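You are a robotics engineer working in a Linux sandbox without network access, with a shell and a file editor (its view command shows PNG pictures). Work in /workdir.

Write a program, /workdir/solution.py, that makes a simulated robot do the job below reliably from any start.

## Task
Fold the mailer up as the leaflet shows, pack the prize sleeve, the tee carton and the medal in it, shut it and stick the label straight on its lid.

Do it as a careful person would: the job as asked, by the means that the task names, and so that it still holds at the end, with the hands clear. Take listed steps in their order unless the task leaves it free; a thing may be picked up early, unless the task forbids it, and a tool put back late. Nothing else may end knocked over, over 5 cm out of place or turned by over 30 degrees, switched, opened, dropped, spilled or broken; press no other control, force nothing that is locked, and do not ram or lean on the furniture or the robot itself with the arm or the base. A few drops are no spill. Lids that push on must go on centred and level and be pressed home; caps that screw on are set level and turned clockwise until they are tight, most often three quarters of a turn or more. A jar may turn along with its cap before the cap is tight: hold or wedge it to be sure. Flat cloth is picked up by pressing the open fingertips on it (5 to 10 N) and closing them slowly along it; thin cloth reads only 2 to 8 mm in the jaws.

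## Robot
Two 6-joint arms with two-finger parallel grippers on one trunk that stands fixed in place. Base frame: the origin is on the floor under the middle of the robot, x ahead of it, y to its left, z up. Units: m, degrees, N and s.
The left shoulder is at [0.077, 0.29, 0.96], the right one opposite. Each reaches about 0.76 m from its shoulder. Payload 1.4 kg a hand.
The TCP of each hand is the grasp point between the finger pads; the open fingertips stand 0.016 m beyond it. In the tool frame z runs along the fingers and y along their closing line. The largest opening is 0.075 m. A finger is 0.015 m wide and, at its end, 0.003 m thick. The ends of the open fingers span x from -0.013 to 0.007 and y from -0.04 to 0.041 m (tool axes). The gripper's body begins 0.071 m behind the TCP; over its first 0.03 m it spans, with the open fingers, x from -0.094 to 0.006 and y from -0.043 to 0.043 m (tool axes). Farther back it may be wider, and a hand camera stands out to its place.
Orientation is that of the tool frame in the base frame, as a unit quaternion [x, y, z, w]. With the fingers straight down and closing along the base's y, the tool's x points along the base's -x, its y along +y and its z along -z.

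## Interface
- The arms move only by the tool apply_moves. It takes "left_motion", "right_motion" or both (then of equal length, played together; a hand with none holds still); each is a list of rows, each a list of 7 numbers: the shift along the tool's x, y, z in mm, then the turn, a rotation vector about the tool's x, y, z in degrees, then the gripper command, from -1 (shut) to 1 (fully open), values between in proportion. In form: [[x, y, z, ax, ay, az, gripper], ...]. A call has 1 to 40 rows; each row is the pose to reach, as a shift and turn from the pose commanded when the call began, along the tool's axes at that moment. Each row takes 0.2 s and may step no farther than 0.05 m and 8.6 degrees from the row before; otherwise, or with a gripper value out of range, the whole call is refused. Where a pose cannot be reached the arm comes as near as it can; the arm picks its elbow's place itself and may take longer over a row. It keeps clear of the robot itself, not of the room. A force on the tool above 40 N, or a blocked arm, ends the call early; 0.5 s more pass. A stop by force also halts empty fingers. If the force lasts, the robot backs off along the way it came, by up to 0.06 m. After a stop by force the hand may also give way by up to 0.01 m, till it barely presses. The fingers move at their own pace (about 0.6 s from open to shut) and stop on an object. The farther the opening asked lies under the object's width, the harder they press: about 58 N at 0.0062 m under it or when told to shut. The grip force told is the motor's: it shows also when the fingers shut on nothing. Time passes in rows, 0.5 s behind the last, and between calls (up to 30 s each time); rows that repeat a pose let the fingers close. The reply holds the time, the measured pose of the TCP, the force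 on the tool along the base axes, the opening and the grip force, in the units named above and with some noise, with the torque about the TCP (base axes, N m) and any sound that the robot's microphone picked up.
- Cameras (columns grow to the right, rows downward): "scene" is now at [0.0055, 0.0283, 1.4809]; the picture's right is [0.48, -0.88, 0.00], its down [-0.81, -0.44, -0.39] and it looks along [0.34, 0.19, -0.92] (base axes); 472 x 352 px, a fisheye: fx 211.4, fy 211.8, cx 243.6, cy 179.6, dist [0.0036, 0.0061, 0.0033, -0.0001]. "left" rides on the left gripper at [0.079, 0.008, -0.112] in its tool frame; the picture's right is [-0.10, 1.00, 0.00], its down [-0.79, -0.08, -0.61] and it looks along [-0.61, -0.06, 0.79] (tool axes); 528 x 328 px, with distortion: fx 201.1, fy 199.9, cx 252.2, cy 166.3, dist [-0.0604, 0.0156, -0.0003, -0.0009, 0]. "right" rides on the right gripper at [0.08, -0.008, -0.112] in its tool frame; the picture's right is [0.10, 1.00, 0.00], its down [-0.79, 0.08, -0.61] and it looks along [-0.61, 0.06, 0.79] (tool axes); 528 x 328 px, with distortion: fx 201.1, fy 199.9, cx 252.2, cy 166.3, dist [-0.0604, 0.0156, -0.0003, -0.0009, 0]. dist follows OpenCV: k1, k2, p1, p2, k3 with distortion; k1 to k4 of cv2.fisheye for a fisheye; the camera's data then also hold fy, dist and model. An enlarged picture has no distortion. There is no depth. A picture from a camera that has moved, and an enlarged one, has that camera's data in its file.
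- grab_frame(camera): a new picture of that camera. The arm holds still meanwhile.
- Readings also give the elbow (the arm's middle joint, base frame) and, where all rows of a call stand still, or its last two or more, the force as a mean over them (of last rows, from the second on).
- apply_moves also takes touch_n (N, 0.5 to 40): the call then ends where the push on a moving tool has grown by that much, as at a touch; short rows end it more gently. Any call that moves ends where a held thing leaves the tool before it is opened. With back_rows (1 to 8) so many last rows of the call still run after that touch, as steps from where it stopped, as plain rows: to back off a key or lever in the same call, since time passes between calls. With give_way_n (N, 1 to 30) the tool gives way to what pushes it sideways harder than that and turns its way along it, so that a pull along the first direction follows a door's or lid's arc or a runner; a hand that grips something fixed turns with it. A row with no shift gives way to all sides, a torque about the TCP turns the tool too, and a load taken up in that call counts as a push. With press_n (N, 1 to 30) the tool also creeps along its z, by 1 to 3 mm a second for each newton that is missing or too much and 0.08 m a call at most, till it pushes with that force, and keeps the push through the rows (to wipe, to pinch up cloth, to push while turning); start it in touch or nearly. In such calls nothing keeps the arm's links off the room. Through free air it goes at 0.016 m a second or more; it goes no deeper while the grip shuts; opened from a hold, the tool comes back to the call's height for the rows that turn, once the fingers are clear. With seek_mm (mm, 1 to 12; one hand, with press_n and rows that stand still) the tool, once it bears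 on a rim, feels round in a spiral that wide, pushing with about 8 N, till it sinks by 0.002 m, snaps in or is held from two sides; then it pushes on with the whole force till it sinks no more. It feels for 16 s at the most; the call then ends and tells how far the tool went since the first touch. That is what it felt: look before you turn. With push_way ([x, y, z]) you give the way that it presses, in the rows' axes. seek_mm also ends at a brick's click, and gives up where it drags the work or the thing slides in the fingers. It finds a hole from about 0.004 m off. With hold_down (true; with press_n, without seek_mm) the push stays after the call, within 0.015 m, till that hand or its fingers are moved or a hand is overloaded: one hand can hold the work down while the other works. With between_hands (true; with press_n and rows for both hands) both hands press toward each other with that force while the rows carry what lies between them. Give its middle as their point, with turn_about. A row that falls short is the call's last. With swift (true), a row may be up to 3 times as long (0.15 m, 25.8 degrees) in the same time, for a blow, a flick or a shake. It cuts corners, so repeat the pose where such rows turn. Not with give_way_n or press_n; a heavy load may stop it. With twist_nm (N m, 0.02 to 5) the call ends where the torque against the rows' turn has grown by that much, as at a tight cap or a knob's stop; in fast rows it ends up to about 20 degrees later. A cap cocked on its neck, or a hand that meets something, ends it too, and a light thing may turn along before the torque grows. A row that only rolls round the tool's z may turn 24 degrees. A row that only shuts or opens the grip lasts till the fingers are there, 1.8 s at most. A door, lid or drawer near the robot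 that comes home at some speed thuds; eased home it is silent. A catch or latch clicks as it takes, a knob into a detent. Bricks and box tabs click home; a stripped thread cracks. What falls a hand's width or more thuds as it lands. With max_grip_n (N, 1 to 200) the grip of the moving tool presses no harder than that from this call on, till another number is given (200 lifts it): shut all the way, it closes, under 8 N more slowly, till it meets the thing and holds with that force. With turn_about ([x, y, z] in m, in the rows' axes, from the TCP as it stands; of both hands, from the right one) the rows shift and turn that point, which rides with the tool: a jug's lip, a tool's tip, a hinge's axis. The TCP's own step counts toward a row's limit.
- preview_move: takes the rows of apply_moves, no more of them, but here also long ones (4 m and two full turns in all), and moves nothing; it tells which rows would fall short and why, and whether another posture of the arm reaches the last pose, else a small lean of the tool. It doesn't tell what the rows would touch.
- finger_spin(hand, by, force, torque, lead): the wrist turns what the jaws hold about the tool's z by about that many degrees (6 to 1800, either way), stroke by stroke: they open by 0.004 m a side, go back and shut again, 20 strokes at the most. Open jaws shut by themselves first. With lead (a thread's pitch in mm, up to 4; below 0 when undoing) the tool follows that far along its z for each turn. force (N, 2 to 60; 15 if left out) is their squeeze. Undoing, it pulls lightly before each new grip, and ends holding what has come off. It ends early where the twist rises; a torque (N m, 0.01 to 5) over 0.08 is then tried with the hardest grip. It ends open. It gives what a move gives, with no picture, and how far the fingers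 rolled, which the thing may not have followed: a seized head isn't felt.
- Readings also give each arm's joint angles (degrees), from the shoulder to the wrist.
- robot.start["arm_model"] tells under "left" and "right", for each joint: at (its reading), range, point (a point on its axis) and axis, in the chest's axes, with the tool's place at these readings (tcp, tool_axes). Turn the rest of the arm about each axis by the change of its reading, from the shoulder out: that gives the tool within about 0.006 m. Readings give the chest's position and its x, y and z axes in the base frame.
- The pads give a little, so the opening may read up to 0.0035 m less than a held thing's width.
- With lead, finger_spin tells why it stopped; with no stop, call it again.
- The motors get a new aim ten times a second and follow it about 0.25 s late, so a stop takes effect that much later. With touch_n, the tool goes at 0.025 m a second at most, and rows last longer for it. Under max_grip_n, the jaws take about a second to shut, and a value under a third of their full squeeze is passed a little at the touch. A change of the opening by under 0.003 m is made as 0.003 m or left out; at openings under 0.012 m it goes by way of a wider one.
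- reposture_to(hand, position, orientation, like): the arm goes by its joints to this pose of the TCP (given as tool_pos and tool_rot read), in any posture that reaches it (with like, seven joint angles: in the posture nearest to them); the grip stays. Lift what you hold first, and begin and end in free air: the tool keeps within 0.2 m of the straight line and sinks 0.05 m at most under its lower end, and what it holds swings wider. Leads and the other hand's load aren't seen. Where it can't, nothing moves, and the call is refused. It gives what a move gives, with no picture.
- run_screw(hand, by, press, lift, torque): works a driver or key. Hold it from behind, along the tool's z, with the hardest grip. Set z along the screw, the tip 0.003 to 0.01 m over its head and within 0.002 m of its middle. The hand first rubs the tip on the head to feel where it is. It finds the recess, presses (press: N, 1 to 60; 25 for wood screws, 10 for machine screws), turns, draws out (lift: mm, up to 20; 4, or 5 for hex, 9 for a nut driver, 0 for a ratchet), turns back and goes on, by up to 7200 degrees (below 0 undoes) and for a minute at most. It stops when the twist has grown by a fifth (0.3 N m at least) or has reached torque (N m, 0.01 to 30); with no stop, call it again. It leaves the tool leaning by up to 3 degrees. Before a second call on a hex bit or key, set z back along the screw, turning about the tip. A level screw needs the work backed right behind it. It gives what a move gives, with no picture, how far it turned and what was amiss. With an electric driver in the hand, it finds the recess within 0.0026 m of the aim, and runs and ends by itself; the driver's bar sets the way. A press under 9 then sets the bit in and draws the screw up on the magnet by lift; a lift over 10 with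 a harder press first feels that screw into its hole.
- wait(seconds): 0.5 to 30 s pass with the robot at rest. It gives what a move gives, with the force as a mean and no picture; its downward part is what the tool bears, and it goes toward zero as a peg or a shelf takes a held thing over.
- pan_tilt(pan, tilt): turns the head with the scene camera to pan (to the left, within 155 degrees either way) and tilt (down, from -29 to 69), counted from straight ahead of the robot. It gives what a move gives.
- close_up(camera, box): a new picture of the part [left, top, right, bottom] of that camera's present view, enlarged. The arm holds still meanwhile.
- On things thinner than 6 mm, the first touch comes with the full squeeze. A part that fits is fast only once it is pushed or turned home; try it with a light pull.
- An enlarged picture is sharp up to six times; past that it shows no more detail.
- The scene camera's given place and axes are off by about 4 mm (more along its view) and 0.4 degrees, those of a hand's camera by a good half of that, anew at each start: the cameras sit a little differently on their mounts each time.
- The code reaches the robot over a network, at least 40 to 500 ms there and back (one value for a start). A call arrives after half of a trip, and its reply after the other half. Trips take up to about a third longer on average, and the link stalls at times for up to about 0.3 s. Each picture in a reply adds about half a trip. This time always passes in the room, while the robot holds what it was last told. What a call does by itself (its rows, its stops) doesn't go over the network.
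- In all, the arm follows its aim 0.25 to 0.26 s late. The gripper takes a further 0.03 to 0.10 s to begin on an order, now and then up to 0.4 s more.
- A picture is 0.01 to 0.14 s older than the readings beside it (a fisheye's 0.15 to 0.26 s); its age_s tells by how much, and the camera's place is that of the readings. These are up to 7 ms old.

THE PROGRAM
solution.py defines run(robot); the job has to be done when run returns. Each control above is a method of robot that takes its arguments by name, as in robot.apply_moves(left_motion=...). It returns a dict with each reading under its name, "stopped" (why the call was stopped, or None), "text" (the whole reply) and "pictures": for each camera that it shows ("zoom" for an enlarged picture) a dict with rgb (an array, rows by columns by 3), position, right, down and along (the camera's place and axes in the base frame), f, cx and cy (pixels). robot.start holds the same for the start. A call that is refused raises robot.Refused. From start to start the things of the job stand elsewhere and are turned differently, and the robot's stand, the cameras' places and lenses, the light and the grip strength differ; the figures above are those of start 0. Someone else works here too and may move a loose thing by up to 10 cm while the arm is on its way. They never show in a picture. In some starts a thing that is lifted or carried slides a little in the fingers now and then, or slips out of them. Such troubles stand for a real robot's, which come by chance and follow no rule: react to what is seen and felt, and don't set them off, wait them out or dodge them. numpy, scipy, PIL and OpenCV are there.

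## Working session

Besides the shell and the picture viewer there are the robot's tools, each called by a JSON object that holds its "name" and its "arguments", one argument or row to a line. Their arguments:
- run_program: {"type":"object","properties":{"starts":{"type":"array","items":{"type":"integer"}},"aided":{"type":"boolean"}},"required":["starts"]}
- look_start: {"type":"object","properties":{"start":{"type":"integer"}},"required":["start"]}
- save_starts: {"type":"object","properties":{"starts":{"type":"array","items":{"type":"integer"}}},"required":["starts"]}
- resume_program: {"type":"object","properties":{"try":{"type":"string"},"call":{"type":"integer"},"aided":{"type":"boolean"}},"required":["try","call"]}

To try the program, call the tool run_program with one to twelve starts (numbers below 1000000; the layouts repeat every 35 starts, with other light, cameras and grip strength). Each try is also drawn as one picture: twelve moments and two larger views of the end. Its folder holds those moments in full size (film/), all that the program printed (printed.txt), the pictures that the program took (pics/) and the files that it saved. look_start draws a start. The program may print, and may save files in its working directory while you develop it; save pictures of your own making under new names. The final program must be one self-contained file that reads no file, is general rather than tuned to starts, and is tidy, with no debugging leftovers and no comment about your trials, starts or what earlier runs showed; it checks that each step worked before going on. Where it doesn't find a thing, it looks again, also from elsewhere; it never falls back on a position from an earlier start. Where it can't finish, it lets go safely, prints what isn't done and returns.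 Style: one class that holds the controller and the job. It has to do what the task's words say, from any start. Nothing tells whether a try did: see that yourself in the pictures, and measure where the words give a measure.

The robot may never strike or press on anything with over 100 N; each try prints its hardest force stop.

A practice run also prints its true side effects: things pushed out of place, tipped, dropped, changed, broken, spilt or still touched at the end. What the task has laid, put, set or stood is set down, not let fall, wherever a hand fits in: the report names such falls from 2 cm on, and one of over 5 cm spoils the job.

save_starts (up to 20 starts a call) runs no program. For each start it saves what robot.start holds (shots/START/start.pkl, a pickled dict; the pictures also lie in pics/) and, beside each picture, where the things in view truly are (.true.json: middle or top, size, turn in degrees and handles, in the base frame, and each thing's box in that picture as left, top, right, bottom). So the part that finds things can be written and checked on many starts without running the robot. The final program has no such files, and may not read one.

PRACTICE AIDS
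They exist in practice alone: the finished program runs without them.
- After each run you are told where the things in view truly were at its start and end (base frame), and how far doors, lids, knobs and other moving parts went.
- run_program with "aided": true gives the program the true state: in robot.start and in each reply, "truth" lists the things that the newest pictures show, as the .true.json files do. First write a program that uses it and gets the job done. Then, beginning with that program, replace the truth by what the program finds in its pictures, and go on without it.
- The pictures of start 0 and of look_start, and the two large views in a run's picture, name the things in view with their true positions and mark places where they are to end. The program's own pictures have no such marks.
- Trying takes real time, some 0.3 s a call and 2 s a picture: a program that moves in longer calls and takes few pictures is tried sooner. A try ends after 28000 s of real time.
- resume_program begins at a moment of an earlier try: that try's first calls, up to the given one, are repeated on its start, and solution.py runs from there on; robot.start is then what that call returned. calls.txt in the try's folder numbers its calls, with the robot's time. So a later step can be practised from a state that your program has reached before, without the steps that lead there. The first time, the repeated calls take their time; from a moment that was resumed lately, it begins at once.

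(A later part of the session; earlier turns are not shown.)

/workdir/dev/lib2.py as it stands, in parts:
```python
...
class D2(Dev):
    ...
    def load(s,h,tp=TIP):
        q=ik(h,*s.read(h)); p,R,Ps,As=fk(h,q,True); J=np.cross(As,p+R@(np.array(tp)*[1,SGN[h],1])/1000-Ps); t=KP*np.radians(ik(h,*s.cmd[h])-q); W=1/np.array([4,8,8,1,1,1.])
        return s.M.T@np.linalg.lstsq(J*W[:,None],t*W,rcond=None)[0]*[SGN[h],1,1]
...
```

```bash
cd /workdir && cat src/f_look.py src/g_plan.py
```

```text
    # ------------------------------------------------------------ finding things

    def overview(self):
        """Top view of the whole table, less the leaflet."""
        self.scene = self.call('grab_frame', camera='scene')['pictures']['scene']
        view = top_view(self.camera('scene', self.scene), MIDDLE, 640, 3, self.robot_spheres())
        if self.leaflet:
            ahead = view.corner[0] + np.arange(len(view.seen)) * view.pitch
            view.seen[(self.leaflet[1] < 4) | (ahead < self.edge)] = 0
        return view

    def find_table(self):
        """Find the table's near edge and map the distance to the leaflet."""
        view = self.overview()
        share = (np.maximum(colour_map(view, 'table'), colour_map(view, 'mailer')) * view.seen).sum(0) / (view.seen.sum(0) + 1)
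        ahead = view.corner[0] + np.arange(len(share)) * view.pitch
        self.edge = ahead[np.argmax(np.convolve(share, [1] * 5 + [-1] * 5, 'same') * (ahead > 100))]
        white = binary_fill_holes(np.pad(colour_map(view, 'leaflet') * view.seen > 0.5, ((0, 0), (0, 1)), 'maximum'))
        white = cv2.morphologyEx(np.uint8(white[:, :-1] & (ahead > self.edge)), cv2.MORPH_OPEN, disc(view, 36))
        if not white.any():
            raise RuntimeError('the leaflet was not found')
        self.leaflet = view, np.maximum(distance_transform_edt(1 - white) * view.pitch - 6, 0)

    def measure(self, name, near, base=0, source='scene'):
        """The place of a prize or the label near a spot, or None."""
        def solids(place):
            return thing_solids(name, place, base)

        view = self.view(source, outline_points(solids(near)), 50)
        colour = colour_map(view, name)
        place = search(view, colour, solids, near, near[2] + np.arange(-90, 90, 6), 2)
        place, covariance, matched = fit(view, colour, solids, place, (10, 10, 10), (5, 3, 2))
        return place if matched > 0.55 and np.diag(covariance).max() < 2 else None

    def find(self, name):
        """Measure a thing where it was; else look over the whole table, at last with the hands out of the way."""
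        for attempt in range(name not in self.things, 3):
            near = self.things.get(name)
            if attempt:
                self.park(*HANDS[:2 * attempt - 2])
                view = self.overview()
                near = search(view, colour_map(view, name), lambda place: thing_solids(name, place), MIDDLE, range(-180, 0, 20), 2)
            place = self.measure(name, near)
            if place is not None:
                self.things[name] = place
                return place
        raise RuntimeError(f'the {name} was not found')

    def find_block(self):
        """Measure the label and the block that it lies on; the label's free end is its frame's -y."""
        if 'block' in self.things:
            self.things['label'] = np.r_[to_world(self.things['block'], -BLOCK_BEHIND_LABEL)[:2], self.things['block'][2]]
        try:
            label = self.find('label')
        finally:
            self.things.pop('label', None)
        label[2] = wrap(label[2] + 90, 180) - 90
        self.things['block'] = np.r_[to_world(label, BLOCK_BEHIND_LABEL)[:2], label[2]]
        return label

    def watch(self, doubts=None):
        """Measure the mailer's place and folds; doubts give a range for each fold that is not known roughly."""
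        names = list(self.folds)

        def solids(values):
            return mailer_solids(values[:3], dict(self.folds, **dict(zip(names, values[3:]))))

        for attempt in range(3):
            near = self.box
            if attempt or near is None:
                view = self.overview()
                near = search(view, colour_map(view, 'mailer'), solids, MIDDLE, range(-180, 180, 8), 4)
            view = self.view('scene', outline_points(solids(near)), 45)
            colour = colour_map(view, 'mailer')
            near = search(view, colour, solids, near, near[2] + np.arange(-12, 13, 3), 4)
            near = fit(view, colour, solids, near, (20, 20, 10), (10, 5, 3))[0]
            values = [*near, *likely_folds(view, colour, near, self.folds, doubts or {}).values()]
            values, covariance, self.matched = fit(view, colour, solids, values, [5, 5, 3] + [3] * len(names), (5, 3, 2))
            if self.matched > 0.45 and np.diag(covariance)[:3].max() < 2:
                self.box, self.folds = values[:3], dict(zip(names, values[3:]))
                return
        raise RuntimeError('the mailer was not recognised')

    # ------------------------------------------------------------ planning

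    def room(self, points, things):
        """Distance from each point to the leaflet or the nearest of these things."""
        gaps = [sample(*self.leaflet, np.clip(points, -600, 1100)) if self.leaflet else np.full(points.shape[:-1], np.inf)]
        return np.min(gaps + [cuboid_distance(place, SIZES[name], points) for name, place in things.items() if name in SIZES], 0)

    def fixtures(self):
        return {'block': self.things['block']}

    def ease(self, hand, poses, places, things):
        """How easily the hand takes all the poses at each place; below zero it cannot, or would touch something."""
        places = np.reshape(places, (-1, 3))
        ease = np.full(len(places), self.AMPLE)
        for pose in poses:
            live, (centres, radii) = ease > -self.AMPLE, hand_spheres(pose.width)
            tcp, tool, _, tip, _ = placed(hand, pose, places[live])
            gap = (self.room(tcp[:, None] + centres @ tool.swapaxes(1, 2), things) - radii).min(1)
            if pose.at[2] < 5:  # fingers that bear on the table need it under them
                gap = np.minimum(gap, (tcp + tool @ TIP)[:, 0] - abs(tool[:, 0, 1]) * pose.width / 2 - self.edge - 4)
            ease[live] = np.min([ease[live], reach_margin(hand, tcp, tool), gap / 2], 0)
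        return ease

    def box_ease(self, folds, places):
        """The like for the mailer, which must stay off the fixtures and on the table."""
        places = np.reshape(places, (-1, 1, 3))
        points = to_world(places, outline_points(mailer_solids((0, 0, 0), folds), 35))
        gaps = [self.room(points, self.fixtures()).min(1), (points[..., 0] + points[..., 2]).min(1) - self.edge + 45,
                places[:, 0, 0] - self.edge - 65]
        return np.minimum(np.min(gaps, 0) / 2, self.AMPLE)

    def fitness(self, station, places):
        folds, needs = STATIONS[station]
        places, ease = np.reshape(places, (-1, 3)), self.box_ease(folds, places)
        for hand, options in needs:
            live = ease > -self.AMPLE
            ease[live] = np.minimum(ease[live], np.max([self.ease(hand, poses, places[live], self.fixtures()) for poses in options], 0))
        return ease

    def choose(self, hand, options, place, things):
        return max(options, key=lambda poses: self.ease(hand, poses, place, things).min())

    def apart(self, a, b):
        return norm(wrap(np.subtract(a, b), np.array([1e4, 1e4, 360])) * self.LEVER)

    def way(self, start, goal, folds):
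        """Places that lead the mailer from one place to another, turning either way and round what is between."""
        def cost(places):
            return len(places) + np.sum((self.AMPLE - self.box_ease(folds, places)) ** 2) / 4

        def path(swing, detour):
            keys = np.linspace(start, (*goal[:2], start[2] + swing), 5)[[0, 1, 3, 4]] + np.outer([0, 1, 1, 0], detour)
            return np.array([start, *through(keys * self.LEVER, 12) / self.LEVER])

        swing = wrap(goal[2] - start[2])
        swings = [swing, swing - np.copysign(360, swing)][:1 + (abs(swing) > 90)]
        return min((path(swing, (x, y, 0)) for swing in swings for x in (0, -25, 25, 50) for y in (0, 40, -40, 80, 130)), key=cost)

    def plan(self):
        """Choose where the mailer stands for each part of the work."""
        grid = np.array(list(product(range(300, 541, 15), range(-120, 301, 20), range(-138, 1, 6))), float)
        place = self.box
        for station in STATIONS:
            far = self.apart(grid, place)
            place = self.stations[station] = grid[np.argmax(self.fitness(station, grid) - far / 100 - (far > 0))]

    def used_space(self, first):
        """Balls that hold the mailer and the hands from a station on, as far as they come near the table."""
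        place, folds, points, balls = self.box, self.folds, [], []
        for station, goal in list(self.stations.items())[list(STATIONS).index(first):]:
            points.extend(to_world(self.way(place, goal, folds)[:, None], outline_points(mailer_solids((0, 0, 0), folds), 30)))
            place, (folds, needs) = goal, STATIONS[station]
            for hand, options in needs:
                for pose in self.choose(hand, options, place, self.fixtures()):
                    (tcp, tool), (centres, radii) = placed(hand, pose, place)[:2], hand_spheres(pose.width)
                    balls.append(np.c_[tcp + centres @ tool.T, radii])
        balls = np.vstack(balls + [np.insert(np.vstack(points), 3, 5, axis=1)])
        return balls[balls[:, 2] - balls[:, 3] < 70]
```

```bash
cd /workdir && cat src/h_hands.py src/i_steps.py
```

```text
    # ------------------------------------------------------------ taking and letting go

    def approach(self, hand, pose):
        """Bring a hand near the mailer, and see that the mailer has stayed where it was meanwhile."""
        self.travel(hand, pose)
        view = self.view('scene', outline_points(mailer_solids(self.box, self.folds)), 45, 2)
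        colour, shape = colour_map(view, 'mailer') * view.seen, render(view, mailer_solids(self.box, self.folds), 1) * view.seen
        if cv2.erode(np.uint8(abs(colour - shape) > 0.5), disc(view, 7)).sum() > 250 + 150 * len(self.packed):
            raise RuntimeError('the mailer was moved')

    def clamp(self, hand, pose, thickness=CARD, newtons=200, place=None):
        """Shut the jaws at a pose, on something of that thickness."""
        self.move(hand, pose, place=place, step=8, hold=2 if newtons > 50 else 5, max_grip_n=newtons)
        self.check_grip(hand, thickness)

    def check_grip(self, hand, thickness=CARD):
        if abs(self.width(hand) - thickness) > 1.7 + thickness / 15:
            raise RuntimeError(f'the {hand} hand holds {self.width(hand):.1f} mm instead of {thickness} mm')

    def take(self, hand, pose, opening=36, back=32, rise=45, **grip):
        ready = shifted(pose, back=back, width=opening)
        self.approach(hand, shifted(ready, rise * Z))
        self.move(hand, ready, shifted(pose, width=opening), step=20, hold=1)
        self.clamp(hand, pose, **grip)

    def release(self, hand, opening=24, back=32, rise=50):
        """Stop pushing, open the jaws where they are, draw them off and park."""
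        tcp, tool, width, tip, _ = self.aim[hand]
        opening, off = max(opening, width), tcp - back * tool[:, 2]
        keys = [(tcp, width), (tcp, opening), (tcp, opening), (off + 0.35 * rise * Z, opening), (off + rise * Z, opening)]
        self.send(self.rows_for({hand: [(at, tool, jaws, tip, np.zeros(3)) for at, jaws in keys]}, 25, 8), max_grip_n=200)
        self.park(hand)

    def let_go(self):
        """Free both hands from whatever they are at, first the one that is not holding the work."""
        for hand in sorted(HANDS, key=lambda hand: norm(self.aim[hand][4])):
            if norm(self.aim[hand][0] - placed(hand, PARKED, ROBOT)[0]) > 1:
                self.aim[hand] = (*self.actual(hand), *self.aim[hand][2:4], np.zeros(3))
                self.release(hand, min(self.width(hand) + 20, 75))

    def hold_flat(self, hand):
        """Hold the blank down by this hand's side panel."""
        pose = self.choose(hand, HOLD_FLAT, self.box, self.things)[0]
        self.approach(hand, shifted(pose, 70 * Z))
        self.move(hand, shifted(pose, 10 * Z), shifted(pose, 5 * Z), pose, shifted(pose, force=down(3)), shifted(pose, force=down(12)))

    # ------------------------------------------------------------ moving the mailer and the prizes

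    def push(self, places):
        """Slide the flat blank through these places under the fingertips of both hands."""
        middles, swings = to_world(places, 15 * Y), places[:, 2] - (places[0, 2] + places[-1, 2]) / 2
        frames, aims = np.c_[middles[:, :2], swings - 90], {}
        for hand in HANDS:
            options = [[Pose(100 * X, facing(camera, ahead, 15), 0)] for camera in (-50, -90) for ahead in (10, -5, 25)]
            pose = self.choose(hand, options, frames, self.things)[0]
            self.travel(hand, shifted(pose, 70 * Z), frames[0])
            path = [placed(hand, pose, frame) for frame in frames]
            steps = np.diff([aim[0] for aim in path], axis=0)
            pushes = [(*aim[:4], down(5) + 3 * step / (norm(step) + 1)) for aim, step in zip(path[1:], steps)]
            landing = [shifted(pose, height * Z) for height in (70, 40, 15, 8, 3, 0)] + [shifted(pose, force=down(5))] * 2
            aims[hand] = [placed(hand, pose, frames[0]) for pose in landing] + pushes + pushes[-1:] \
                + [placed(hand, pose, frames[-1]) for pose in landing[::-1]]
        self.approach(hand, self.pose_of(hand))
        self.send(self.rows_for(aims, 31, 8))
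        self.park(*HANDS)

    def pose_of(self, hand):
        """The hand's present aim as a pose in the mailer's frame."""
        tcp, tool, width = self.aim[hand][:3]
        axes = turn(Z, self.box[2]) * (SIDE[hand], 1, 1)
        return Pose((tcp - self.box * (1, 1, 0)) @ axes, axes.T @ tool * (1, SIDE[hand], 1), width, (0, 0, 0))

    def carry(self, hand, poses, station):
        """Slide the mailer to a station by a panel in the jaws, while the hand goes through the poses."""
        places = self.way(self.box, self.stations[station], self.folds)
        count = max(len(places), len(poses))
        aims = [placed(hand, poses[(i + 1) * (len(poses) - 1) // count], places[(i + 1) * (len(places) - 1) // count]) for i in range(count)]
        self.send(self.rows_for({hand: aims}, 14, 5), hold=2)
        self.box = self.stations[station].copy()
        self.check_grip(hand)

    def at_station(self, station):
        here, there = self.fitness(station, [self.box, self.stations[station]])
        far = self.apart(self.box, self.stations[station])
        return far < 12 or (far < 45 and here > there - 3.5)

    def stage(self, station):
        """Bring the mailer to a station, with the prizes out of the way."""
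        self.clear_way(station)
        for _ in range(7):
            if self.at_station(station):
                return
            places = self.way(self.box, self.stations[station], self.folds)
            if self.folds['front'] < 45:
                strokes = int(np.ptp(places[:, 2]) // 62) + 1
                self.push(places[:len(places) // strokes + 1])
            else:
                hand = max(HANDS, key=lambda hand: self.ease(hand, [HOLD_FRONT], places, self.things).min())
                self.take(hand, HOLD_FRONT, 40)
                self.carry(hand, [HOLD_FRONT], station)
                self.release(hand, 30)
            self.box = self.box if self.folds['front'] >= 45 else places[min(len(places) // strokes, len(places) - 1)]
            self.watch()
        raise RuntimeError('the mailer could not be slid into place')

    def prize_grip(self, name, place, leans, things):
        """The easiest way to take a prize at a place: its ease, the hand, the lean and the prize's frame."""
        frames = np.add(place, np.outer(range(0, 360, 90 if name == 'medal' else 180), Z))
        things, ways = {other: at for other, at in things.items() if other != name}, []
        for hand, lean in product(HANDS, leans):
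            pose = shifted(on_prize(name, lean), width=SIZES[name][0] + 24)
            ease = self.ease(hand, [pose, shifted(pose, (0, -20, 65))], frames, things)
            ways.append((ease.max() - abs(lean - 30) / 30 - SIDE[hand] * place[1] / 1000, hand, lean, frames[ease.argmax()]))
        return max(ways, key=lambda way: way[0])

    def pick(self, name, hand, lean, frame):
        """Lift a prize a little; gives its outline in tool axes."""
        pose = on_prize(name, lean)
        ready = shifted(pose, width=SIZES[name][0] + 24)
        self.travel(hand, shifted(ready, (0, -20, 65)), frame)
        seen = self.measure(name, frame, source=hand)
        if seen is None or norm(seen[:2] - frame[:2]) > 10:
            raise RuntimeError(f'the {name} was moved')
        frame = np.r_[(frame[:2] + seen[:2]) / 2, frame[2]]
        self.move(hand, shifted(ready, 30 * Z), ready, place=frame, step=15, hold=1)
        self.clamp(hand, pose, SIZES[name][0] - 1, 10, frame)
        self.move(hand, shifted(pose, 25 * Z), place=frame)
        del self.things[name]
        tcp, tool = placed(hand, pose, frame)[:2]
        return (outline_points(thing_solids(name, frame), 30) * (1, 1, 0) - tcp) @ tool

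    def set_down(self, name, hand, pose, place, slack):
        self.check_grip(hand, SIZES[name][0] - 1)
        self.move(hand, shifted(pose, 4 * Z), shifted(pose, force=down(1.5)), place=place, step=10, hold=2)
        self.release(hand, self.width(hand) + slack, 15, 80)

    def shift(self, name, used):
        """Put a prize on a free spot, from which it is easily packed."""
        _, hand, lean, frame = self.prize_grip(name, self.find(name), (30, 15, 45, 0, 58), self.things)
        view = self.overview()
        bare = distance_transform_edt(colour_map(view, 'table') * view.seen + render(view, thing_solids(name, frame), 1) > 0.5)
        spots = np.array(list(product(range(240, 640, 20), range(-560, 561, 20), (-120, -90, -60))), float)
        spots = spots[sample(view, bare, spots) * view.pitch > 55]
        things = {other: at for other, at in self.things.items() if other != name}
        poses = [shifted(on_prize(name, angle), by, width=75) for angle in (lean, 30) for by in (0, (0, -20, 65))]
        gaps = np.array([np.min(cuboid_distance(spot, SIZES[name], used[:, :3]) - used[:, 3]) for spot in spots])
        gaps = np.minimum(gaps - 10, self.room(spots * (1, 1, 0), things) - 65)
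        ease = np.minimum(self.ease(hand, poses, spots, dict(things, **{'open box': self.stations['packing']})), gaps / 2)
        spot = spots[np.argmax(ease - self.apart(spots, frame) / 200)]
        self.travel(hand, shifted(on_prize(name, lean), 25 * Z), spot, self.pick(name, hand, lean, frame))
        self.things[name] = spot
        self.set_down(name, hand, on_prize(name, lean), spot, 20)

    def clear_way(self, station):
        """Move those prizes that lie where the work goes on from this station, or that are awkward to pack."""
        loose = [name for name in PRIZES if name not in self.packed]
        view = self.overview()
        for name in loose:
            shape = render(view, thing_solids(name, self.things[name]), 1) * view.seen if name in self.things else None
            if shape is None or np.sum(shape * colour_map(view, name)) < 0.25 * np.sum(shape):
                self.find(name)
        used = self.used_space(station)
        for name in sorted(loose, key=lambda name: self.things[name][0]):
            place, things = self.things[name], {**self.things, 'open box': self.stations['packing']}
            if np.min(cuboid_distance(place, SIZES[name], used[:, :3]) - used[:, 3]) < (10 if station == 'front' else 0) \
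                    or self.prize_grip(name, place, [30], things)[0] < 2:
                self.shift(name, used)

    # ------------------------------------------------------------ folding

    def angles(self, hand, panel):
        return [self.folds[crease(name, hand)] for name in chain(panel)]

    def expect(self, hand, panel, angles):
        self.folds.update(zip([crease(name, hand) for name in chain(panel)], angles))

    def pinch(self, hand, rim):
        """Press one finger on a flat panel, catch its rim with the other, and tilt the hand to bend the rim up."""
        level = pinching(rim)
        middle = level._replace(at=level.at + 37.5 * outward(rim) - Z, tip=TIP)
        self.approach(hand, shifted(level, 70 * Z))
        self.move(hand, shifted(level, 10 * Z), shifted(level, 5 * Z), middle, shifted(middle, force=down(3)),
                  shifted(middle, force=down(rim.press)), hold=1, max_grip_n=200)
        self.move(hand, shifted(middle, force=down(rim.press), width=67), hold=1)
        self.move(hand, shifted(middle, force=down(rim.press), width=0), max_grip_n=rim.squeeze)
        first = self.width(hand)
        pivot = self.where(hand, finger(rim.pinch.side, first)) * (1, 1, 0)
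        for tilt in (4, 15, 30):
            self.move(hand, pinching(rim, tilt, self.width(hand), rim.press)._replace(at=pivot, width=0), swing=2.5)
            if self.width(hand) < first - 8 - 0.3 * tilt:
                break
        self.move(hand, *(pinching(rim, tilt, 75, push)._replace(at=pivot) for push in (12, 12, 0)),
                  pinching(rim, tilt / 2)._replace(at=pivot + 70 * Z))
        self.park(hand)

    def lift(self, hand, rim):
        """Get a panel that lies flat, or nearly, into the jaws; gives its fold angles there."""
        panel = rim.grip.panel
        for count in range(7):
            rot, shift = folded(panel, self.angles(hand, panel))
            height = (rot @ ((*rim.pinch.point, 0) - 5 * outward(rim)) + shift)[2] - CARD / 2
            if sum(self.angles(hand, panel)) > 30:
                self.take(hand, astride(rim.grip, self.angles(hand, panel)), 30)
                return self.angles(hand, panel)
            if height > max(10 - count, 6):
                path = scooping(rim)
                self.approach(hand, path[0])
                self.move(hand, *path[1:], step=9, hold=1)
                self.clamp(hand, astride(rim.grip, rim.angles))
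                return rim.angles
            self.pinch(hand, rim)
            self.watch({crease(panel, hand): (0, 32)})
        raise RuntimeError(f'the {crease(panel, hand)} panel would not lift')

    def bend(self, hand, grip, keys, push, dwell=0):
        self.move(hand, *bending(grip, keys, push), hold=2)
        self.check_grip(hand)
        if dwell:
            self.wait(dwell)

    def fold_front(self, hand='left'):
        self.stage('front')
        self.hold_flat(OTHER[hand])
        start = self.lift(hand, FRONT_RIM)
        self.release(OTHER[hand], 0)
        self.bend(hand, FRONT_RIM.grip, [np.ravel(start), [150]], 6, 20)
        self.bend(hand, FRONT_RIM.grip, [150, 86], 2)
        self.folds['front'] = 86
        self.carry(hand, [astride(FRONT_RIM.grip, 86)], 'ear')
        self.release(hand, 30)

    def fold_handle(self, hand='left'):
        """Bend up one back ear, as a handle for the back wall."""
        self.stage('ear')
        self.hold_flat(OTHER[hand])
        start = np.ravel(self.lift(hand, EAR_RIM))[-1]
        self.bend(hand, EAR_RIM.grip, [start, 112], 3, 6)
        self.bend(hand, EAR_RIM.grip, [112, 65], 1)
        self.expect(hand, 'back ear', (0, 65))
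        self.release(hand)
        self.release(OTHER[hand], 0)

    def fold_back(self, hand='left'):
        start = self.angles(hand, 'back ear')
        self.stage('ear' if start[0] < 40 else 'back')
        self.take(hand, astride(BACK_EAR, start), 30)
        if start[0] < 40:
            self.bend(hand, BACK_EAR, [start, (35, 65)], 4)
            self.expect(hand, 'back ear', (35, 65))
            self.carry(hand, bending(BACK_EAR, [(35, 65), BACK_WALL_KEYS[0]], 1), 'back')
        self.bend(hand, BACK_EAR, BACK_WALL_KEYS if start[0] < 40 else [start] + BACK_WALL_KEYS[2:], 6, 20)
        self.bend(hand, BACK_EAR, [BACK_WALL_KEYS[-1], (83, 0)], 2)
        self.expect(hand, 'back ear', (83, 0))
        self.carry(hand, [astride(BACK_EAR, (83, 0))], 'left ears')
        self.release(hand)

    def fold_ears(self, hand):
        self.stage(f'{hand} ears')
        self.hold_flat(OTHER[hand])
        for grip, wall, most in ((BACK_EAR, 76, 138), (FRONT_EAR, 86, 145)):
            start = self.angles(hand, grip.panel)
            if start[1] < 70:
                self.take(hand, astride(grip, start))
                self.bend(hand, grip, [start, (wall, 60), (wall, most)], 1, 6)
                self.bend(hand, grip, [(wall, most), (wall, 88)], 0)
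                self.folds[crease(grip.panel, hand)] = 82
                self.release(hand, 20, 40, 70)
        self.release(OTHER[hand], 0)

    def fold_side(self, hand):
        """Bend a side up, roll its inner panel over the ears into the box, and press its tab into the floor's slot."""
        holder, station = OTHER[hand], f'{hand} side'
        self.clear_way(station)
        self.take(holder, HOLD_FRONT, 40)
        self.carry(holder, [HOLD_FRONT], station)
        self.move(holder, shifted(HOLD_FRONT, force=down(12)), hold=1)
        self.folds['front'] = 88
        self.watch()
        if self.folds[f'{hand} outer'] < 25:
            self.bend(hand, SIDE_RIM.grip, [self.lift(hand, SIDE_RIM)] + SIDE_KEYS[1:], 1.5)
            self.expect(hand, 'inner', (34, 2, 15))
            self.release(hand, 40, 55, 20)
        if self.folds['back'] < 86.5 and self.folds[f'{holder} outer'] < 45:
            self.release(holder, 30)
            self.watch()
            start = self.angles(holder, 'back ear')
            self.take(holder, astride(HOLD_BACK, start), 30)
            self.bend(holder, HOLD_BACK, [start, (90, start[1])], 6)
            self.folds['back'] = 90
        self.watch()
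        self.approach(hand, shifted(RAISE_SIDE[0], (45, 0, 60)))
        self.move(hand, shifted(RAISE_SIDE[0], (35, 0, 10)), *RAISE_SIDE, step=20, hold=1)
        self.expect(hand, 'inner', (90, 90, 90))
        self.move(hand, *ROLL_SIDE, step=10, swing=3, hold=2)
        self.move(hand, *PULL_SIDE, hold=2, max_grip_n=45)
        wall = Pose((80, -4, 9), straddling(-1), 0)
        self.clamp(hand, wall, 9, 20)
        self.release(holder, 26, 25, 60)
        self.move(hand, *LATCH_SIDE, hold=3)
        self.move(hand, LATCH_SIDE[-1]._replace(width=30, tip=finger(1, 22), force=down(0)), shifted(wall, 5 * Z, width=60),
                  shifted(wall, (0, -6, 76), width=60), max_grip_n=200)
        self.park(hand)

    # ------------------------------------------------------------ packing and shutting

    def pack(self, name):
        self.watch()
        self.stage('packing')
        _, hand, lean, frame = self.prize_grip(name, self.find(name), [30], {**self.things, 'open box': self.box})
        path = packing(name, hand)
        self.travel(hand, path[0], load=self.pick(name, hand, lean, frame))
        self.check_grip(hand, SIZES[name][0] - 1)
        self.move(hand, *path[1:-2], step=35, hold=1)
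        self.set_down(name, hand, path[-1], self.box, 7)
        self.packed.append(name)

    def fold_wing(self, hand):
        self.stage('packing')
        self.take(OTHER[hand], HOLD_SIDE, 26, 30, 30, thickness=9, newtons=20)
        self.move(OTHER[hand], shifted(HOLD_SIDE, force=down(6)))
        self.approach(hand, shifted(PUSH_WING[0], (60, -30, 30)))
        self.move(hand, shifted(PUSH_WING[0], (45, 0, 15)), *PUSH_WING, hold=1)
        self.move(hand, *SQUEEZE_WING, hold=3, max_grip_n=15)
        self.wait(8)
        self.folds[f'{hand} wing'] = 82
        self.move(hand, *LEAVE_WING, max_grip_n=200)
        self.park(hand)
        self.release(OTHER[hand], 22, 20, 60)

    def fold_flap(self, hand='right'):
        self.stage('packing')
        start = self.angles(hand, 'flap')
        self.take(hand, astride(FLAP_END, start), 44, 65, 0)
        self.bend(hand, FLAP_END, [start, (88, -7, 95)], 3, 5)
        self.bend(hand, FLAP_END, [(88, -7, 95), (88, 0, 55)], 1)
        self.expect(hand, 'flap', (89, 0, 50))
        self.release(hand, 24, 75, 0)

    def shut_lid(self, hand='right'):
        """Curl the flap under the lid, bring it down behind the front wall and press the lid home."""
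        first = TUCK_FLAP[0]
        self.approach(hand, shifted(first, (70, -10, 35)))
        self.move(hand, shifted(first, (30, 5, 28)), shifted(first, (0, 4, 10)), first, step=12, hold=1, max_grip_n=20)
        self.move(hand, *TUCK_FLAP, hold=2)
        self.expect(hand, 'flap', (90, 90, 90))
        spot = self.where(hand, finger(-1, 32, 7))
        self.move(hand, *along(partial(on_lid, spot), [(42, 32, 5), (10, 40, 4), (0, 64, 4)], 6), hold=2)
        for rise in (2, 5, 8, 11, 14):  # the flap springs forward off the prizes, and then the lid can sink
            self.move(hand, on_lid(spot + rise * Z, 0, 64, 1), hold=3)
            self.move(hand, on_lid(spot - 14 * Z, 0, 64, 3), step=5, hold=2)
            if self.where(hand, finger(-1, 64, 7))[2] < spot[2] - 7:
                self.move(hand, on_lid((18, spot[1] - 6, 57), -3, 64, 12), step=5, hold=3)
                self.wait(5)
                break
        self.release(hand, 64, 20, 70)

    def stick_label(self):
        self.watch()
        label = self.find_block()
        seat = np.r_[to_world(self.box, LABEL_SEAT)[:2], self.box[2]]
        things, ways = {'shut box': self.box}, []
        for hand, tilt, across in product(HANDS, (60, 50, 40), (0, 15, -15, 30, -30)):
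            poses = [on_label(tilt, across), on_label(tilt, across, -70, 20), on_label(tilt, across, -15, 60)]
            ease = self.ease(hand, poses, label, things)[0], self.ease(hand, poses, seat, self.things)[0]
            ways.append((min(*ease, 7) + tilt / 10 - abs(across) / 15, hand, partial(on_label, tilt, across)))
        _, hand, pose = max(ways, key=lambda way: way[0])
        self.travel(hand, shifted(pose(-75, 20), width=30), label)
        self.move(hand, shifted(pose(-55, 3), width=30), shifted(pose(-18, 3), width=30), place=label, step=12, hold=2)
        self.move(hand, pose(), place=label, hold=4, max_grip_n=200)
        self.move(hand, pose(-21, 20), pose(-15, 40), pose(-15, 70), place=label, step=6, hold=1)
        self.travel(hand, pose(-16, 60), seat)
        self.move(hand, pose(-16, 27), pose(-21, 13), pose(-23, 2), place=seat, step=5, hold=2)
        presser = shifted(HOLD_LABEL, (SIDE[OTHER[hand]] * LABEL_SEAT[0] + 5) * X)
        self.travel(OTHER[hand], shifted(presser, (25, 0, 55)))
        self.move(OTHER[hand], shifted(presser, 12 * Z), presser, presser._replace(force=HOLD_LABEL.force), step=10, hold=2)
        opened = [shifted(pose(y, z), width=16, tip=finger(1, 16)) for y, z in ((-23, 2), (-23, 2), (-23, 2), (-50, 5), (-85, 20))]
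        self.move(hand, *opened, place=seat, step=6)
        self.park(hand)
        self.release(OTHER[hand], 0)

    # ------------------------------------------------------------ the job

    def survey(self):
        self.call('pan_tilt', pan=0, tilt=60)
        self.park(*sorted(HANDS, key=lambda hand: SIDE[hand] * self.read(hand)[0][1]))
        self.leaflet = None
        self.find_table()
        self.watch()
        view = self.view('scene', outline_points(mailer_solids(self.box, {})), 35)
        self.scene_error += self.camera_error(view, view.eye, [4, 4, 6, 0.4, 0.4, 0.4])[0]
        for name in PRIZES:
            self.find(name)
        self.find_block()
        self.plan()

    def fold(self, action, goals, doubts):
        """Do a folding action unless the goals' folds have their least angles, and look at what came of it."""
        def short():
            return [name for name, least in goals.items() if self.folds[name] < least]

        if short():
            try:
                action()
            finally:
                self.let_go()
                self.watch(doubts)
        if short():
            raise RuntimeError(f'the {" and ".join(short())} fold did not stay')

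    def steps(self):
        def fold(action, least, *names, doubts=None):
            return partial(self.fold, action, dict.fromkeys(names, least), {**dict.fromkeys(names, (-15, 105)), **(doubts or {})})

        steps = {'finding the things': self.survey}
        steps.update({f'calibrating the {hand} arm': partial(self.calibrate, hand) for hand in HANDS})
        steps['folding the front wall'] = fold(self.fold_front, 72, 'front')
        steps['bending a back ear'] = fold(self.fold_handle, 45, 'left back ear')
        steps['folding the back wall'] = fold(self.fold_back, 68, 'back', doubts={'left back ear': (-20, 80)})
        for hand in HANDS:
            steps[f'folding the {hand} ears'] = fold(partial(self.fold_ears, hand), 66, f'{hand} back ear', f'{hand} front ear')
        for hand in HANDS:
            steps[f'folding the {hand} side wall'] = fold(partial(self.fold_side, hand), 72, *(f'{hand} {name}' for name in chain('inner')))
        steps.update({f'packing the {name}': partial(self.pack, name) for name in PRIZES})
        steps.update({f'folding the {hand} wing': fold(partial(self.fold_wing, hand), 72, f'{hand} wing') for hand in HANDS})
        steps['folding the flap'] = fold(self.fold_flap, 38, 'flap')
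        steps['shutting the lid'] = fold(self.shut_lid, 80, 'lid', doubts={'flap': (30, 120)})
        steps['sticking the label on'] = self.stick_label
        return steps

    def attempt(self, step):
        """Do a step, again if it goes wrong; gives what went wrong at last, or None."""
        for _ in range(4):
            try:
                self.let_go()
                return step()
            except (RuntimeError, self.robot.Refused) as error:
                trouble = error
        self.let_go()
        return trouble

    def run(self):
        steps = self.steps()
        for index, name in enumerate(steps):
            trouble = self.attempt(steps[name])
            if trouble:
                print(f'Gave up {name}: {trouble}. Not done: {", ".join(list(steps)[index:])}.')
                return
        print('The mailer is folded, packed, shut and labelled.')


def run(robot):
    MailerJob(robot).run()
```

```bash
cd /workdir && cat src/z_dev.py src/x1.py dev/mk2 dev/S.py dev/dry3.py; ls dev data data/old | head -150
```

```text
# ================================================================ development only
import pickle, time, traceback, os
np.set_printoptions(precision=1, suppress=True, linewidth=220)
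LOG = open('log.txt', 'w')
def log(*a): print(*a, file=LOG, flush=True)
SHORT = {'front wall': 'front', 'back wall': 'back', 'lid': 'lid', 'tuck flap': 'flap'}
for _s in HANDS:
    for _k, _v in {'outer wall': 'outer', 'wall top': 'top', 'inner wall': 'inner', 'front ear': 'front ear', 'back ear': 'back ear', 'lid wing': 'wing'}.items(): SHORT[f'{_s} {_k}'] = f'{_s} {_v}'
def abbr(n): return {'front': 'F', 'back': 'B', 'lid': 'L', 'flap': 'T'}.get(n) or n[0].upper() + ''.join(w[0] for w in n.split()[1:])
class Dev(MailerJob):
    n = 0; truth = {}; npic = 0
    def say(self, *a): log(f'[{self.n} {self.reply["time_s"]:.0f}s]', *a)
    def call(self, control, **k):
        try: r = super().call(control, **k)
        except Exception as e:
            self.say('REFUSED', str(e)[:300]); raise
        self.n += 1
        if control in ('apply_moves', 'wait'):
            for line in r['text'].split('\n'):
                key = line.split(':')[0]
                if not (key.startswith(('time_s', 'left_', 'right_', 'chest', 'head pan', 'truth', 'stops so far')) or 'joints allow' in key): self.say('  !', line[:200])
        if r.get('pictures') and control in ('grab_frame', 'close_up'):
            self.truth = {t['name']: t for t in r.get('truth') or []}
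            pic = dict(next(iter(r['pictures'].values()))); pic['rgb'] = cv2.imencode('.png', pic['rgb'][:, :, ::-1])[1]
            with open(f'p_{self.n:04d}.pkl', 'wb') as f:
                pickle.dump(dict(source=k['camera'], control=control, picture=pic, reply={a: b for a, b in self.reply.items() if a not in ('pictures', 'arm_model', 'text')}, truth=self.truth, state=self.state(False)), f)
        return r
    def state(self, full=True):
        s = {k: v for k, v in self.__dict__.items() if k not in ('robot', 'reply', 'scene', 'truth', 'leaflet')}
        if full and self.leaflet is not None: s['leaflet'] = self.leaflet.data[::7].round().astype(np.int16)
        return s
    def settle(self, hand):
        e0 = self.read(hand)[0] - forward(hand, self.joints[hand])[0]; n = self.n; super().settle(hand)
        if self.n > n + 1: self.say('settle', hand, e0, '->', self.read(hand)[0] - forward(hand, self.joints[hand])[0])
    def camera_error(self, view, pivot, spread):
        r = super().camera_error(view, pivot, spread); self.say('cam', r[0], 'sd', np.sqrt(np.diag(r[1]))[:3], round(r[2], 2), 'lag', [self.read(h)[0] - forward(h, self.joints[h])[0] for h in HANDS]); return r
    def feel_table(self, hand):
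        super().feel_table(hand); self.say('feel', hand, np.array(self.heights))
def run(robot):
    t0 = time.time(); j = Dev(robot); j.survey(); j.say(j.box, j.matched, j.truth.get('mailer'))
    j.overview(); T = dict(j.truth)
    for n in ('prize sleeve', 'tee carton', 'medal', 'label'):
        if n in T: j.view('scene', [np.array(T[n]['centre']) * 1000 - TABLE], 110)
    for h in HANDS:
        try: j.calibrate(h)
        except RuntimeError as e: j.say(e)
        j.say(j.box, j.matched, j.errors[h] * np.r_[[1] * 6, [10] * 4, [1] * 11]); j.feel_table(h)
    for n, h in (('prize sleeve', 'left'), ('tee carton', 'left'), ('medal', 'right'), ('label', 'right')):
        if n in T:
            p = np.array(T[n]['centre']) * 1000 - TABLE; yaw = atan(p[1] + 300 * SIDE[h], p[0] - 60) - 90
            j.travel(h, Pose((0, -30, 125 if n == 'label' else 95), facing(-90, 28), 72), (p[0], p[1], yaw)); j.view(h, [p], 120)
    j.say('real', time.time() - t0)
#!/bin/bash
cd /workdir/src; cat [a-w]_*.py z_dev.py "$@" > ../solution.py
import glob,pickle,json,os,sys
_src=''.join(open(f).read() for f in sorted(glob.glob('/workdir/src/[a-w]_*.py')))
exec(compile(_src,'src','exec'))
np.set_printoptions(precision=1,suppress=True,linewidth=200)
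def load(f):
    d=pickle.load(open(f,'rb')); d['picture']['rgb']=cv2.imdecode(d['picture']['rgb'],1)[:,:,::-1].copy(); return d
def job(d):
    j=MailerJob.__new__(MailerJob); j.__dict__.update(d['state']); j.reply=d['reply']; return j
def save(name,imgs,cols=4,size=300):
    imgs=[cv2.resize(np.uint8(np.clip(i if i.ndim==3 else np.dstack([i*255]*3),0,255)),(size,size),interpolation=cv2.INTER_AREA if len(i)>size else cv2.INTER_LINEAR) for i in imgs]
    while len(imgs)%cols: imgs.append(imgs[0]*0)
    cv2.imwrite(name,np.vstack([np.hstack(imgs[i:i+cols]) for i in range(0,len(imgs),cols)])[:,:,::-1])
# plays the whole job on the program's own belief; reports reach, clearances and time
import sys,time,traceback; sys.path.insert(0,'/workdir/dev')
from t_plan import *
class Dry(MailerJob):
    def call(s,c,**k):
        r=s.reply=dict(s.reply); r['text']=''; r['stopped']=None; s.n+=1
        if c=='apply_moves':
            start={h:s.read(h) for h in HANDS}; n=max(len(k.get(h+'_motion',[])) for h in HANDS); assert n<=40
            for i in range(n):
                for h in HANDS:
                    if h+'_motion' in k:
                        w=k[h+'_motion'][i]; p,R=start[h]; r[h+'_tool_pos']=(p+R@w[:3]+TABLE)/1000; r[h+'_tool_rot']=Rotation.from_matrix(R@matrix_of(w[3:6])).as_quat(); r[h+'_width']=max((w[6]+1)*.0375,.002)
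                if i%2==0 or i==n-1:
                    B={h:s.spheres(h) for h in HANDS}; m=s.worst.setdefault(s.step,{})
                    v={'arms':(norm(B['left'][0][:,None]-B['right'][0])-B['left'][1][:,None]-B['right'][1]).min(),'reach':min(reach_margin(h,*s.read(h)) for h in HANDS)}
                    if 'block' in s.things and 'label' not in s.step: v['fix']=min((s.room(c_,s.fixtures())-r_).min() for c_,r_ in B.values())
                    for a,b in v.items(): m[a]=min(m.get(a,99),b)
            r['time_s']+=n*.2+.8
        else: r['time_s']+=k.get('seconds',.5)
        return r
    def watch(s,d=None): s.pics+=1
    def approach(s,h,p): s.travel(h,p); s.pics+=1
    def measure(s,n,near,*a,**k): s.pics+=1; return np.array(near)
    def check_grip(s,*a): pass
    def pinch(s,h,rim): super().pinch(h,rim); s.folds[crease(rim.grip.panel,h)]=15
    def overview(s):
        s.pics+=1; v=s.leaflet[0]; x=v.corner[0]+np.arange(len(v.seen))*3; y=v.corner[1]+np.arange(len(v.seen))*3; rgb=np.zeros(v.rgb.shape,np.float32)+(100,75,55)
        for n,c in dict(zip(PRIZES+('block',),[(80,35,100),(180,70,25),(140,100,20),(50,50,50)])).items():
            if n in s.things: rgb[render(v,thing_solids(n,s.things[n]),1)>.5]=c
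        rgb[render(v,mailer_solids(s.box,s.folds),1)>.5]=(50,100,55)
        return v._replace(rgb=np.float32(rgb),seen=np.float32((x>s.edge)&(s.leaflet[1]>4)&(abs(y-s.y0)<590)[:,None]))
    def survey(s): s.park(*sorted(HANDS,key=lambda h:SIDE[h]*s.read(h)[0][1])); s.plan()
    def calibrate(s,h): pass
    def shift(s,n,used):
        a=s.things[n]; g=s.prize_grip(n,a,(30,15,45,0,58),s.things); super().shift(n,used); b=s.things[n]
        s.out.append(f"{s.step[12:17]}:{n[:3]} e{g[0]:.0f} l{g[2]} ->({b[0]:.0f},{b[1]:.0f}) gap{np.min(cuboid_distance(b,SIZES[n],used[:,:3])-used[:,3]):.0f}")
for i in map(int,sys.argv[1:]):
    j=mk(i); j.__class__=Dry; j.n=j.pics=0; j.worst={}; j.out=[]; j.y0=j.box[1]; t=time.time()
    for j.step,f in j.steps().items():
        try: f()
        except RuntimeError as e: j.out.append(f'{j.step}: {e}')
    print(i,' '.join(f"({p[0]:.0f},{p[1]:.0f},{p[2]:.0f})={j.fitness(n,p)[0]:.0f}".replace('=9','') for n,p in j.stations.items()),f"calls {j.n} pics {j.pics} {j.reply['time_s']:.0f}s cpu {time.time()-t:.0f}")
    print('   ',' | '.join(j.out),'##',' '.join(f'{k.split(" ",2)[2]}:{a}={b:.0f}' for k,m in j.worst.items() for a,b in m.items() if b<(0.5 if a=='reach' else 6)),flush=True)
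data:
069
layouts.pkl
old

data/old:
057_267_zoom.json
057_267_zoom.png
057_269_zoom.json
057_269_zoom.png
057_274_zoom.json
057_274_zoom.png
057_334_zoom.json
057_334_zoom.png
057_339_zoom.json
057_339_zoom.png
057_log.txt
059_341_zoom.json
059_341_zoom.png
059_346_zoom.json
059_346_zoom.png
059_399_zoom.json
059_399_zoom.png
059_log.txt
060_403_zoom.json
060_403_zoom.png
060_416_zoom.json
060_416_zoom.png
060_430_zoom.json
060_430_zoom.png
060_443_zoom.json
060_443_zoom.png
060_log.txt
061_404_zoom.json
061_404_zoom.png
061_406_zoom.json
061_406_zoom.png
061_419_zoom.json
061_419_zoom.png
061_433_zoom.json
061_433_zoom.png
061_446_zoom.json
061_446_zoom.png
061_465_zoom.json
061_465_zoom.png
061_484_zoom.json
061_484_zoom.png
061_520_zoom.json
061_520_zoom.png
061_log.txt
062_405_zoom.json
062_405_zoom.png
062_407_zoom.json
062_407_zoom.png
062_419_zoom.json
062_419_zoom.png
062_433_zoom.json
062_433_zoom.png
062_445_zoom.json
062_445_zoom.png
062_467_zoom.json
062_467_zoom.png
062_489_zoom.json
062_489_zoom.png
062_527_zoom.json
062_527_zoom.png
062_log.txt
063_490_zoom.json
063_490_zoom.png
063_492_zoom.json
063_492_zoom.png
063_537_zoom.json
063_537_zoom.png
063_log.txt
064_491_zoom.json
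064_491_zoom.png
064_493_zoom.json
064_493_zoom.png
064_530_zoom.json
064_530_zoom.png
064_log.txt
065_491_zoom.json
065_491_zoom.png
065_493_zoom.json
065_493_zoom.png
065_526_zoom.json
065_526_zoom.png
065_log.txt
066_491_zoom.json
066_491_zoom.png
066_493_zoom.json
066_493_zoom.png
066_519_zoom.json
066_519_zoom.png
066_log.txt
067_491_zoom.json
067_491_zoom.png
067_493_zoom.json
067_493_zoom.png
067_519_zoom.json
067_519_zoom.png
067_log.txt
068_520_zoom.json
068_520_zoom.png
068_522_zoom.json
068_522_zoom.png
068_536_zoom.json
068_536_zoom.png
068_541_zoom.json
068_541_zoom.png
068_554_zoom.json
068_554_zoom.png
068_log.txt

dev:
S.py
bodyfit.py
cal12.py
cam.py
dry.py
dry2.py
dry3.py
e1.py
e10.py
e11.py
e12.py
e13.py
e14.py
e15.py
e16.py
e17.py
e18.py
e19.py
e2.py
e20.py
e21.py
e22.py
e23.py
e24.py
e25.py
e26.py
e27.py
e28.py
e29.py
e3.py
e30.py
e31.py
e32.py
e33.py
e34.py
```

```bash
cd /workdir && cat dev/dry2.py; cat dev/t_plan.py; ls runs | tail; ls runs/069; ls runs/069/* | head -40
```

```text
# dry run with a stub robot that draws the program's own belief
import os,sys,pickle,json,glob,numpy as np,cv2
from scipy.spatial.transform import Rotation as Rot
src=open('/workdir/solution.py').read(); S=sys.argv[1]; st=pickle.load(open(f'/workdir/shots/{S}/start.pkl','rb'))
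os.makedirs('/tmp/dry',exist_ok=True); os.chdir('/tmp/dry'); G={}; exec(compile(src,'/workdir/solution.py','exec'),G)
class R:
    class Refused(Exception): pass
    def __init__(s):
        s.s=dict(st); s.s['truth']=[t for f in glob.glob(f'/workdir/shots/{S}/pics/*.true.json') for t in json.load(open(f))['things']]; s.start=s.s; s.s['text']='time_s: click'; s.s['stopped']=None; s.n=0
    def apply_moves(s,**k):
        s.n+=1; s.s=dict(s.s)
        for h in('left','right'):
            rows=k.get(h+'_motion')
            if not rows: continue
            assert len(rows)<=40
            p=np.array(s.s[h+'_tool_pos']); R0=Rot.from_quat(s.s[h+'_tool_rot']); r=rows[-1]
            s.s[h+'_tool_pos']=list(p+R0.apply(r[:3])/1000); s.s[h+'_tool_rot']=list((R0*Rot.from_rotvec(np.radians(r[3:6]))).as_quat()); s.s[h+"_width"]=max((r[6]+1)*0.0375,0.002); n=len(rows)
        s.s['time_s']+=n*0.2+0.7
        return s.s
    def other(s,**k):
        s.n+=1; s.s['time_s']+=k.get('seconds',.4); r=dict(s.s); c=k.get('camera','scene'); r['pictures']={'zoom' if 'box' in k else c:st['pictures'][c]}; return r
    def __getattr__(s,n): return s.other
r=R(); G['run'](r); print('calls',r.n,'time',round(r.s['time_s']))
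import sys,time; sys.path.insert(0,'/workdir/dev')
from S import *
NM={'sleeve':'prize sleeve','tee carton':'tee carton','medal':'medal'}
L=pickle.load(open('/workdir/data/layouts.pkl','rb'))
def mk(s):
    st=pickle.load(open(f'/workdir/shots/{s}/start.pkl','rb')); l=L[s]; T=l['T']
    class R: start=st
    j=MailerJob(R); j.edge=l['edge']; v=View(*l['leaflet'][0]); m=np.uint8(l['leaflet'][1]<=0); n,lab,stt,_=cv2.connectedComponentsWithStats(m); j.leaflet=v,l['leaflet'][1]
    P=lambda n,d=0:np.array([T[n]['centre'][0]*1000,T[n]['centre'][1]*1000,T[n]['yaw']+d])
    j.box=P('mailer'); j.things={n:P(NM[n],-90) for n in NM}; j.label=P('label'); j.things['block']=np.r_[to_world(j.label,BLOCK_BEHIND_LABEL)[:2],j.label[2]]
    return j
if __name__=='__main__':
  for s in map(int,sys.argv[1:]) if sys.argv[1:] else range(35):
    j=mk(s); t=time.time(); j.plan(); place,folds=j.box,{}; w=[]
    for n,g in j.stations.items(): w.append(j.box_ease(folds,j.way(place,g,folds)).min()); place,folds=g,STATIONS[n][0]
    print(s,int(j.edge),j.things['block'][:2].astype(int),' '.join(f"{n[0]}{n.split()[-1][0]}({p[0]:.0f},{p[1]:.0f},{p[2]:.0f})={j.fitness(n,p)[0]:.0f}" for n,p in j.stations.items()),'way',np.round(w).astype(int).min(),f'{time.time()-t:.0f}s',flush=True)
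065_start12
066_start12
067_start12
068_start12
069_start0
069_start10
069_start17
069_start19
069_start20
069_start3ls: cannot access 'runs/069': No such file or directory
ls: cannot access 'runs/069/*': No such file or directory
```

```bash
cd /workdir && ls runs/069_start0 | head -20; python3 -c "
import pickle,glob
d=pickle.load(open(sorted(glob.glob('data/069/0/p_*.pkl'))[0],'rb'))
for k,v in d['truth'].items(): print(k,str(v)[:420])
" | cut -c1-430 | head -30; tail -5 runs/069_start0/calls.txt; grep -n "now" dev/lib2.py | head
```

```text
calls.txt
film
film.png
log.txt
p_0004.pkl
p_0005.pkl
p_0006.pkl
p_0007.pkl
p_0008.pkl
p_0009.pkl
p_0010.pkl
p_0011.pkl
p_0013.pkl
p_0015.pkl
p_0017.pkl
p_0019.pkl
p_0021.pkl
p_0023.pkl
p_0025.pkl
p_0027.pkl
mailer {'name': 'mailer', 'centre': [0.488, -0.029, 0.741], 'size': [0.166, 0.098, 0.003], 'yaw': 128.0, 'tilt': 0, 'foot_top_z': [0.74, 0.743]}
prize sleeve {'name': 'prize sleeve', 'centre': [0.713, 0.239, 0.761], 'size': [0.088, 0.043, 0.043], 'yaw': 170.0, 'tilt': 0, 'foot_top_z': [0.74, 0.783]}
mailer inside {'name': 'mailer inside', 'top': [0.485, -0.032, 0.743], 'size': [0.122, 0.071], 'yaw': 128.0}
tee carton {'name': 'tee carton', 'centre': [0.38, 0.276, 0.749], 'size': [0.076, 0.04, 0.018], 'yaw': 98.0, 'tilt': 0, 'foot_top_z': [0.74, 0.758]}
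medal {'name': 'medal', 'centre': [0.486, -0.264, 0.749], 'size': [0.05, 0.05, 0.018], 'yaw': 179.0, 'tilt': 0, 'foot_top_z': [0.74, 0.758]}
label {'name': 'label', 'centre': [0.644, -0.265, 0.804], 'size': [0.056, 0.072, 0.0], 'yaw': -62.0, 'tilt': 0, 'foot_top_z': [0.804, 0.805]}
mailer tuck flap {'name': 'mailer tuck flap', 'centre': [0.311, -0.169, 0.741], 'handles': [[0.298, -0.18, 0.741]], 'moves': 'turns', 'axis': [-0.62, 0.78, 0.0], 'pivot': [0.331, -0.154, 0.741], 'now': -0.0, 'shut_open': [90.0, 0.0]}
mailer left lid wing {'name': 'mailer left lid wing', 'centre': [0.425, -0.197, 0.741], 'handles': [[0.43, -0.218, 0.741]], 'moves': 'turns', 'axis': [-0.78, -0.62, 0.0], 'pivot': [0.414, -0.18, 0.741], 'now': 0.0, 'shut_open': [90.0, 0.0]}
mailer lid {'name': 'mailer lid', 'centre': [0.368, -0.125, 0.741], 'moves': 'turns', 'axis': [-0.62, 0.78, 0.0], 'pivot': [0.405, -0.095, 0.741], 'now': -0.0, 'shut_open': [90.0, 0.0]}
78 146.2 s apply_moves
79 146.3 s grab_frame
80 148.4 s apply_moves
81 149.6 s apply_moves
82 149.8 s grab_frame
46:        T={SHORT.get(t['name'][7:]):t.get('now') for t in s.last.get('truth',[])}
```

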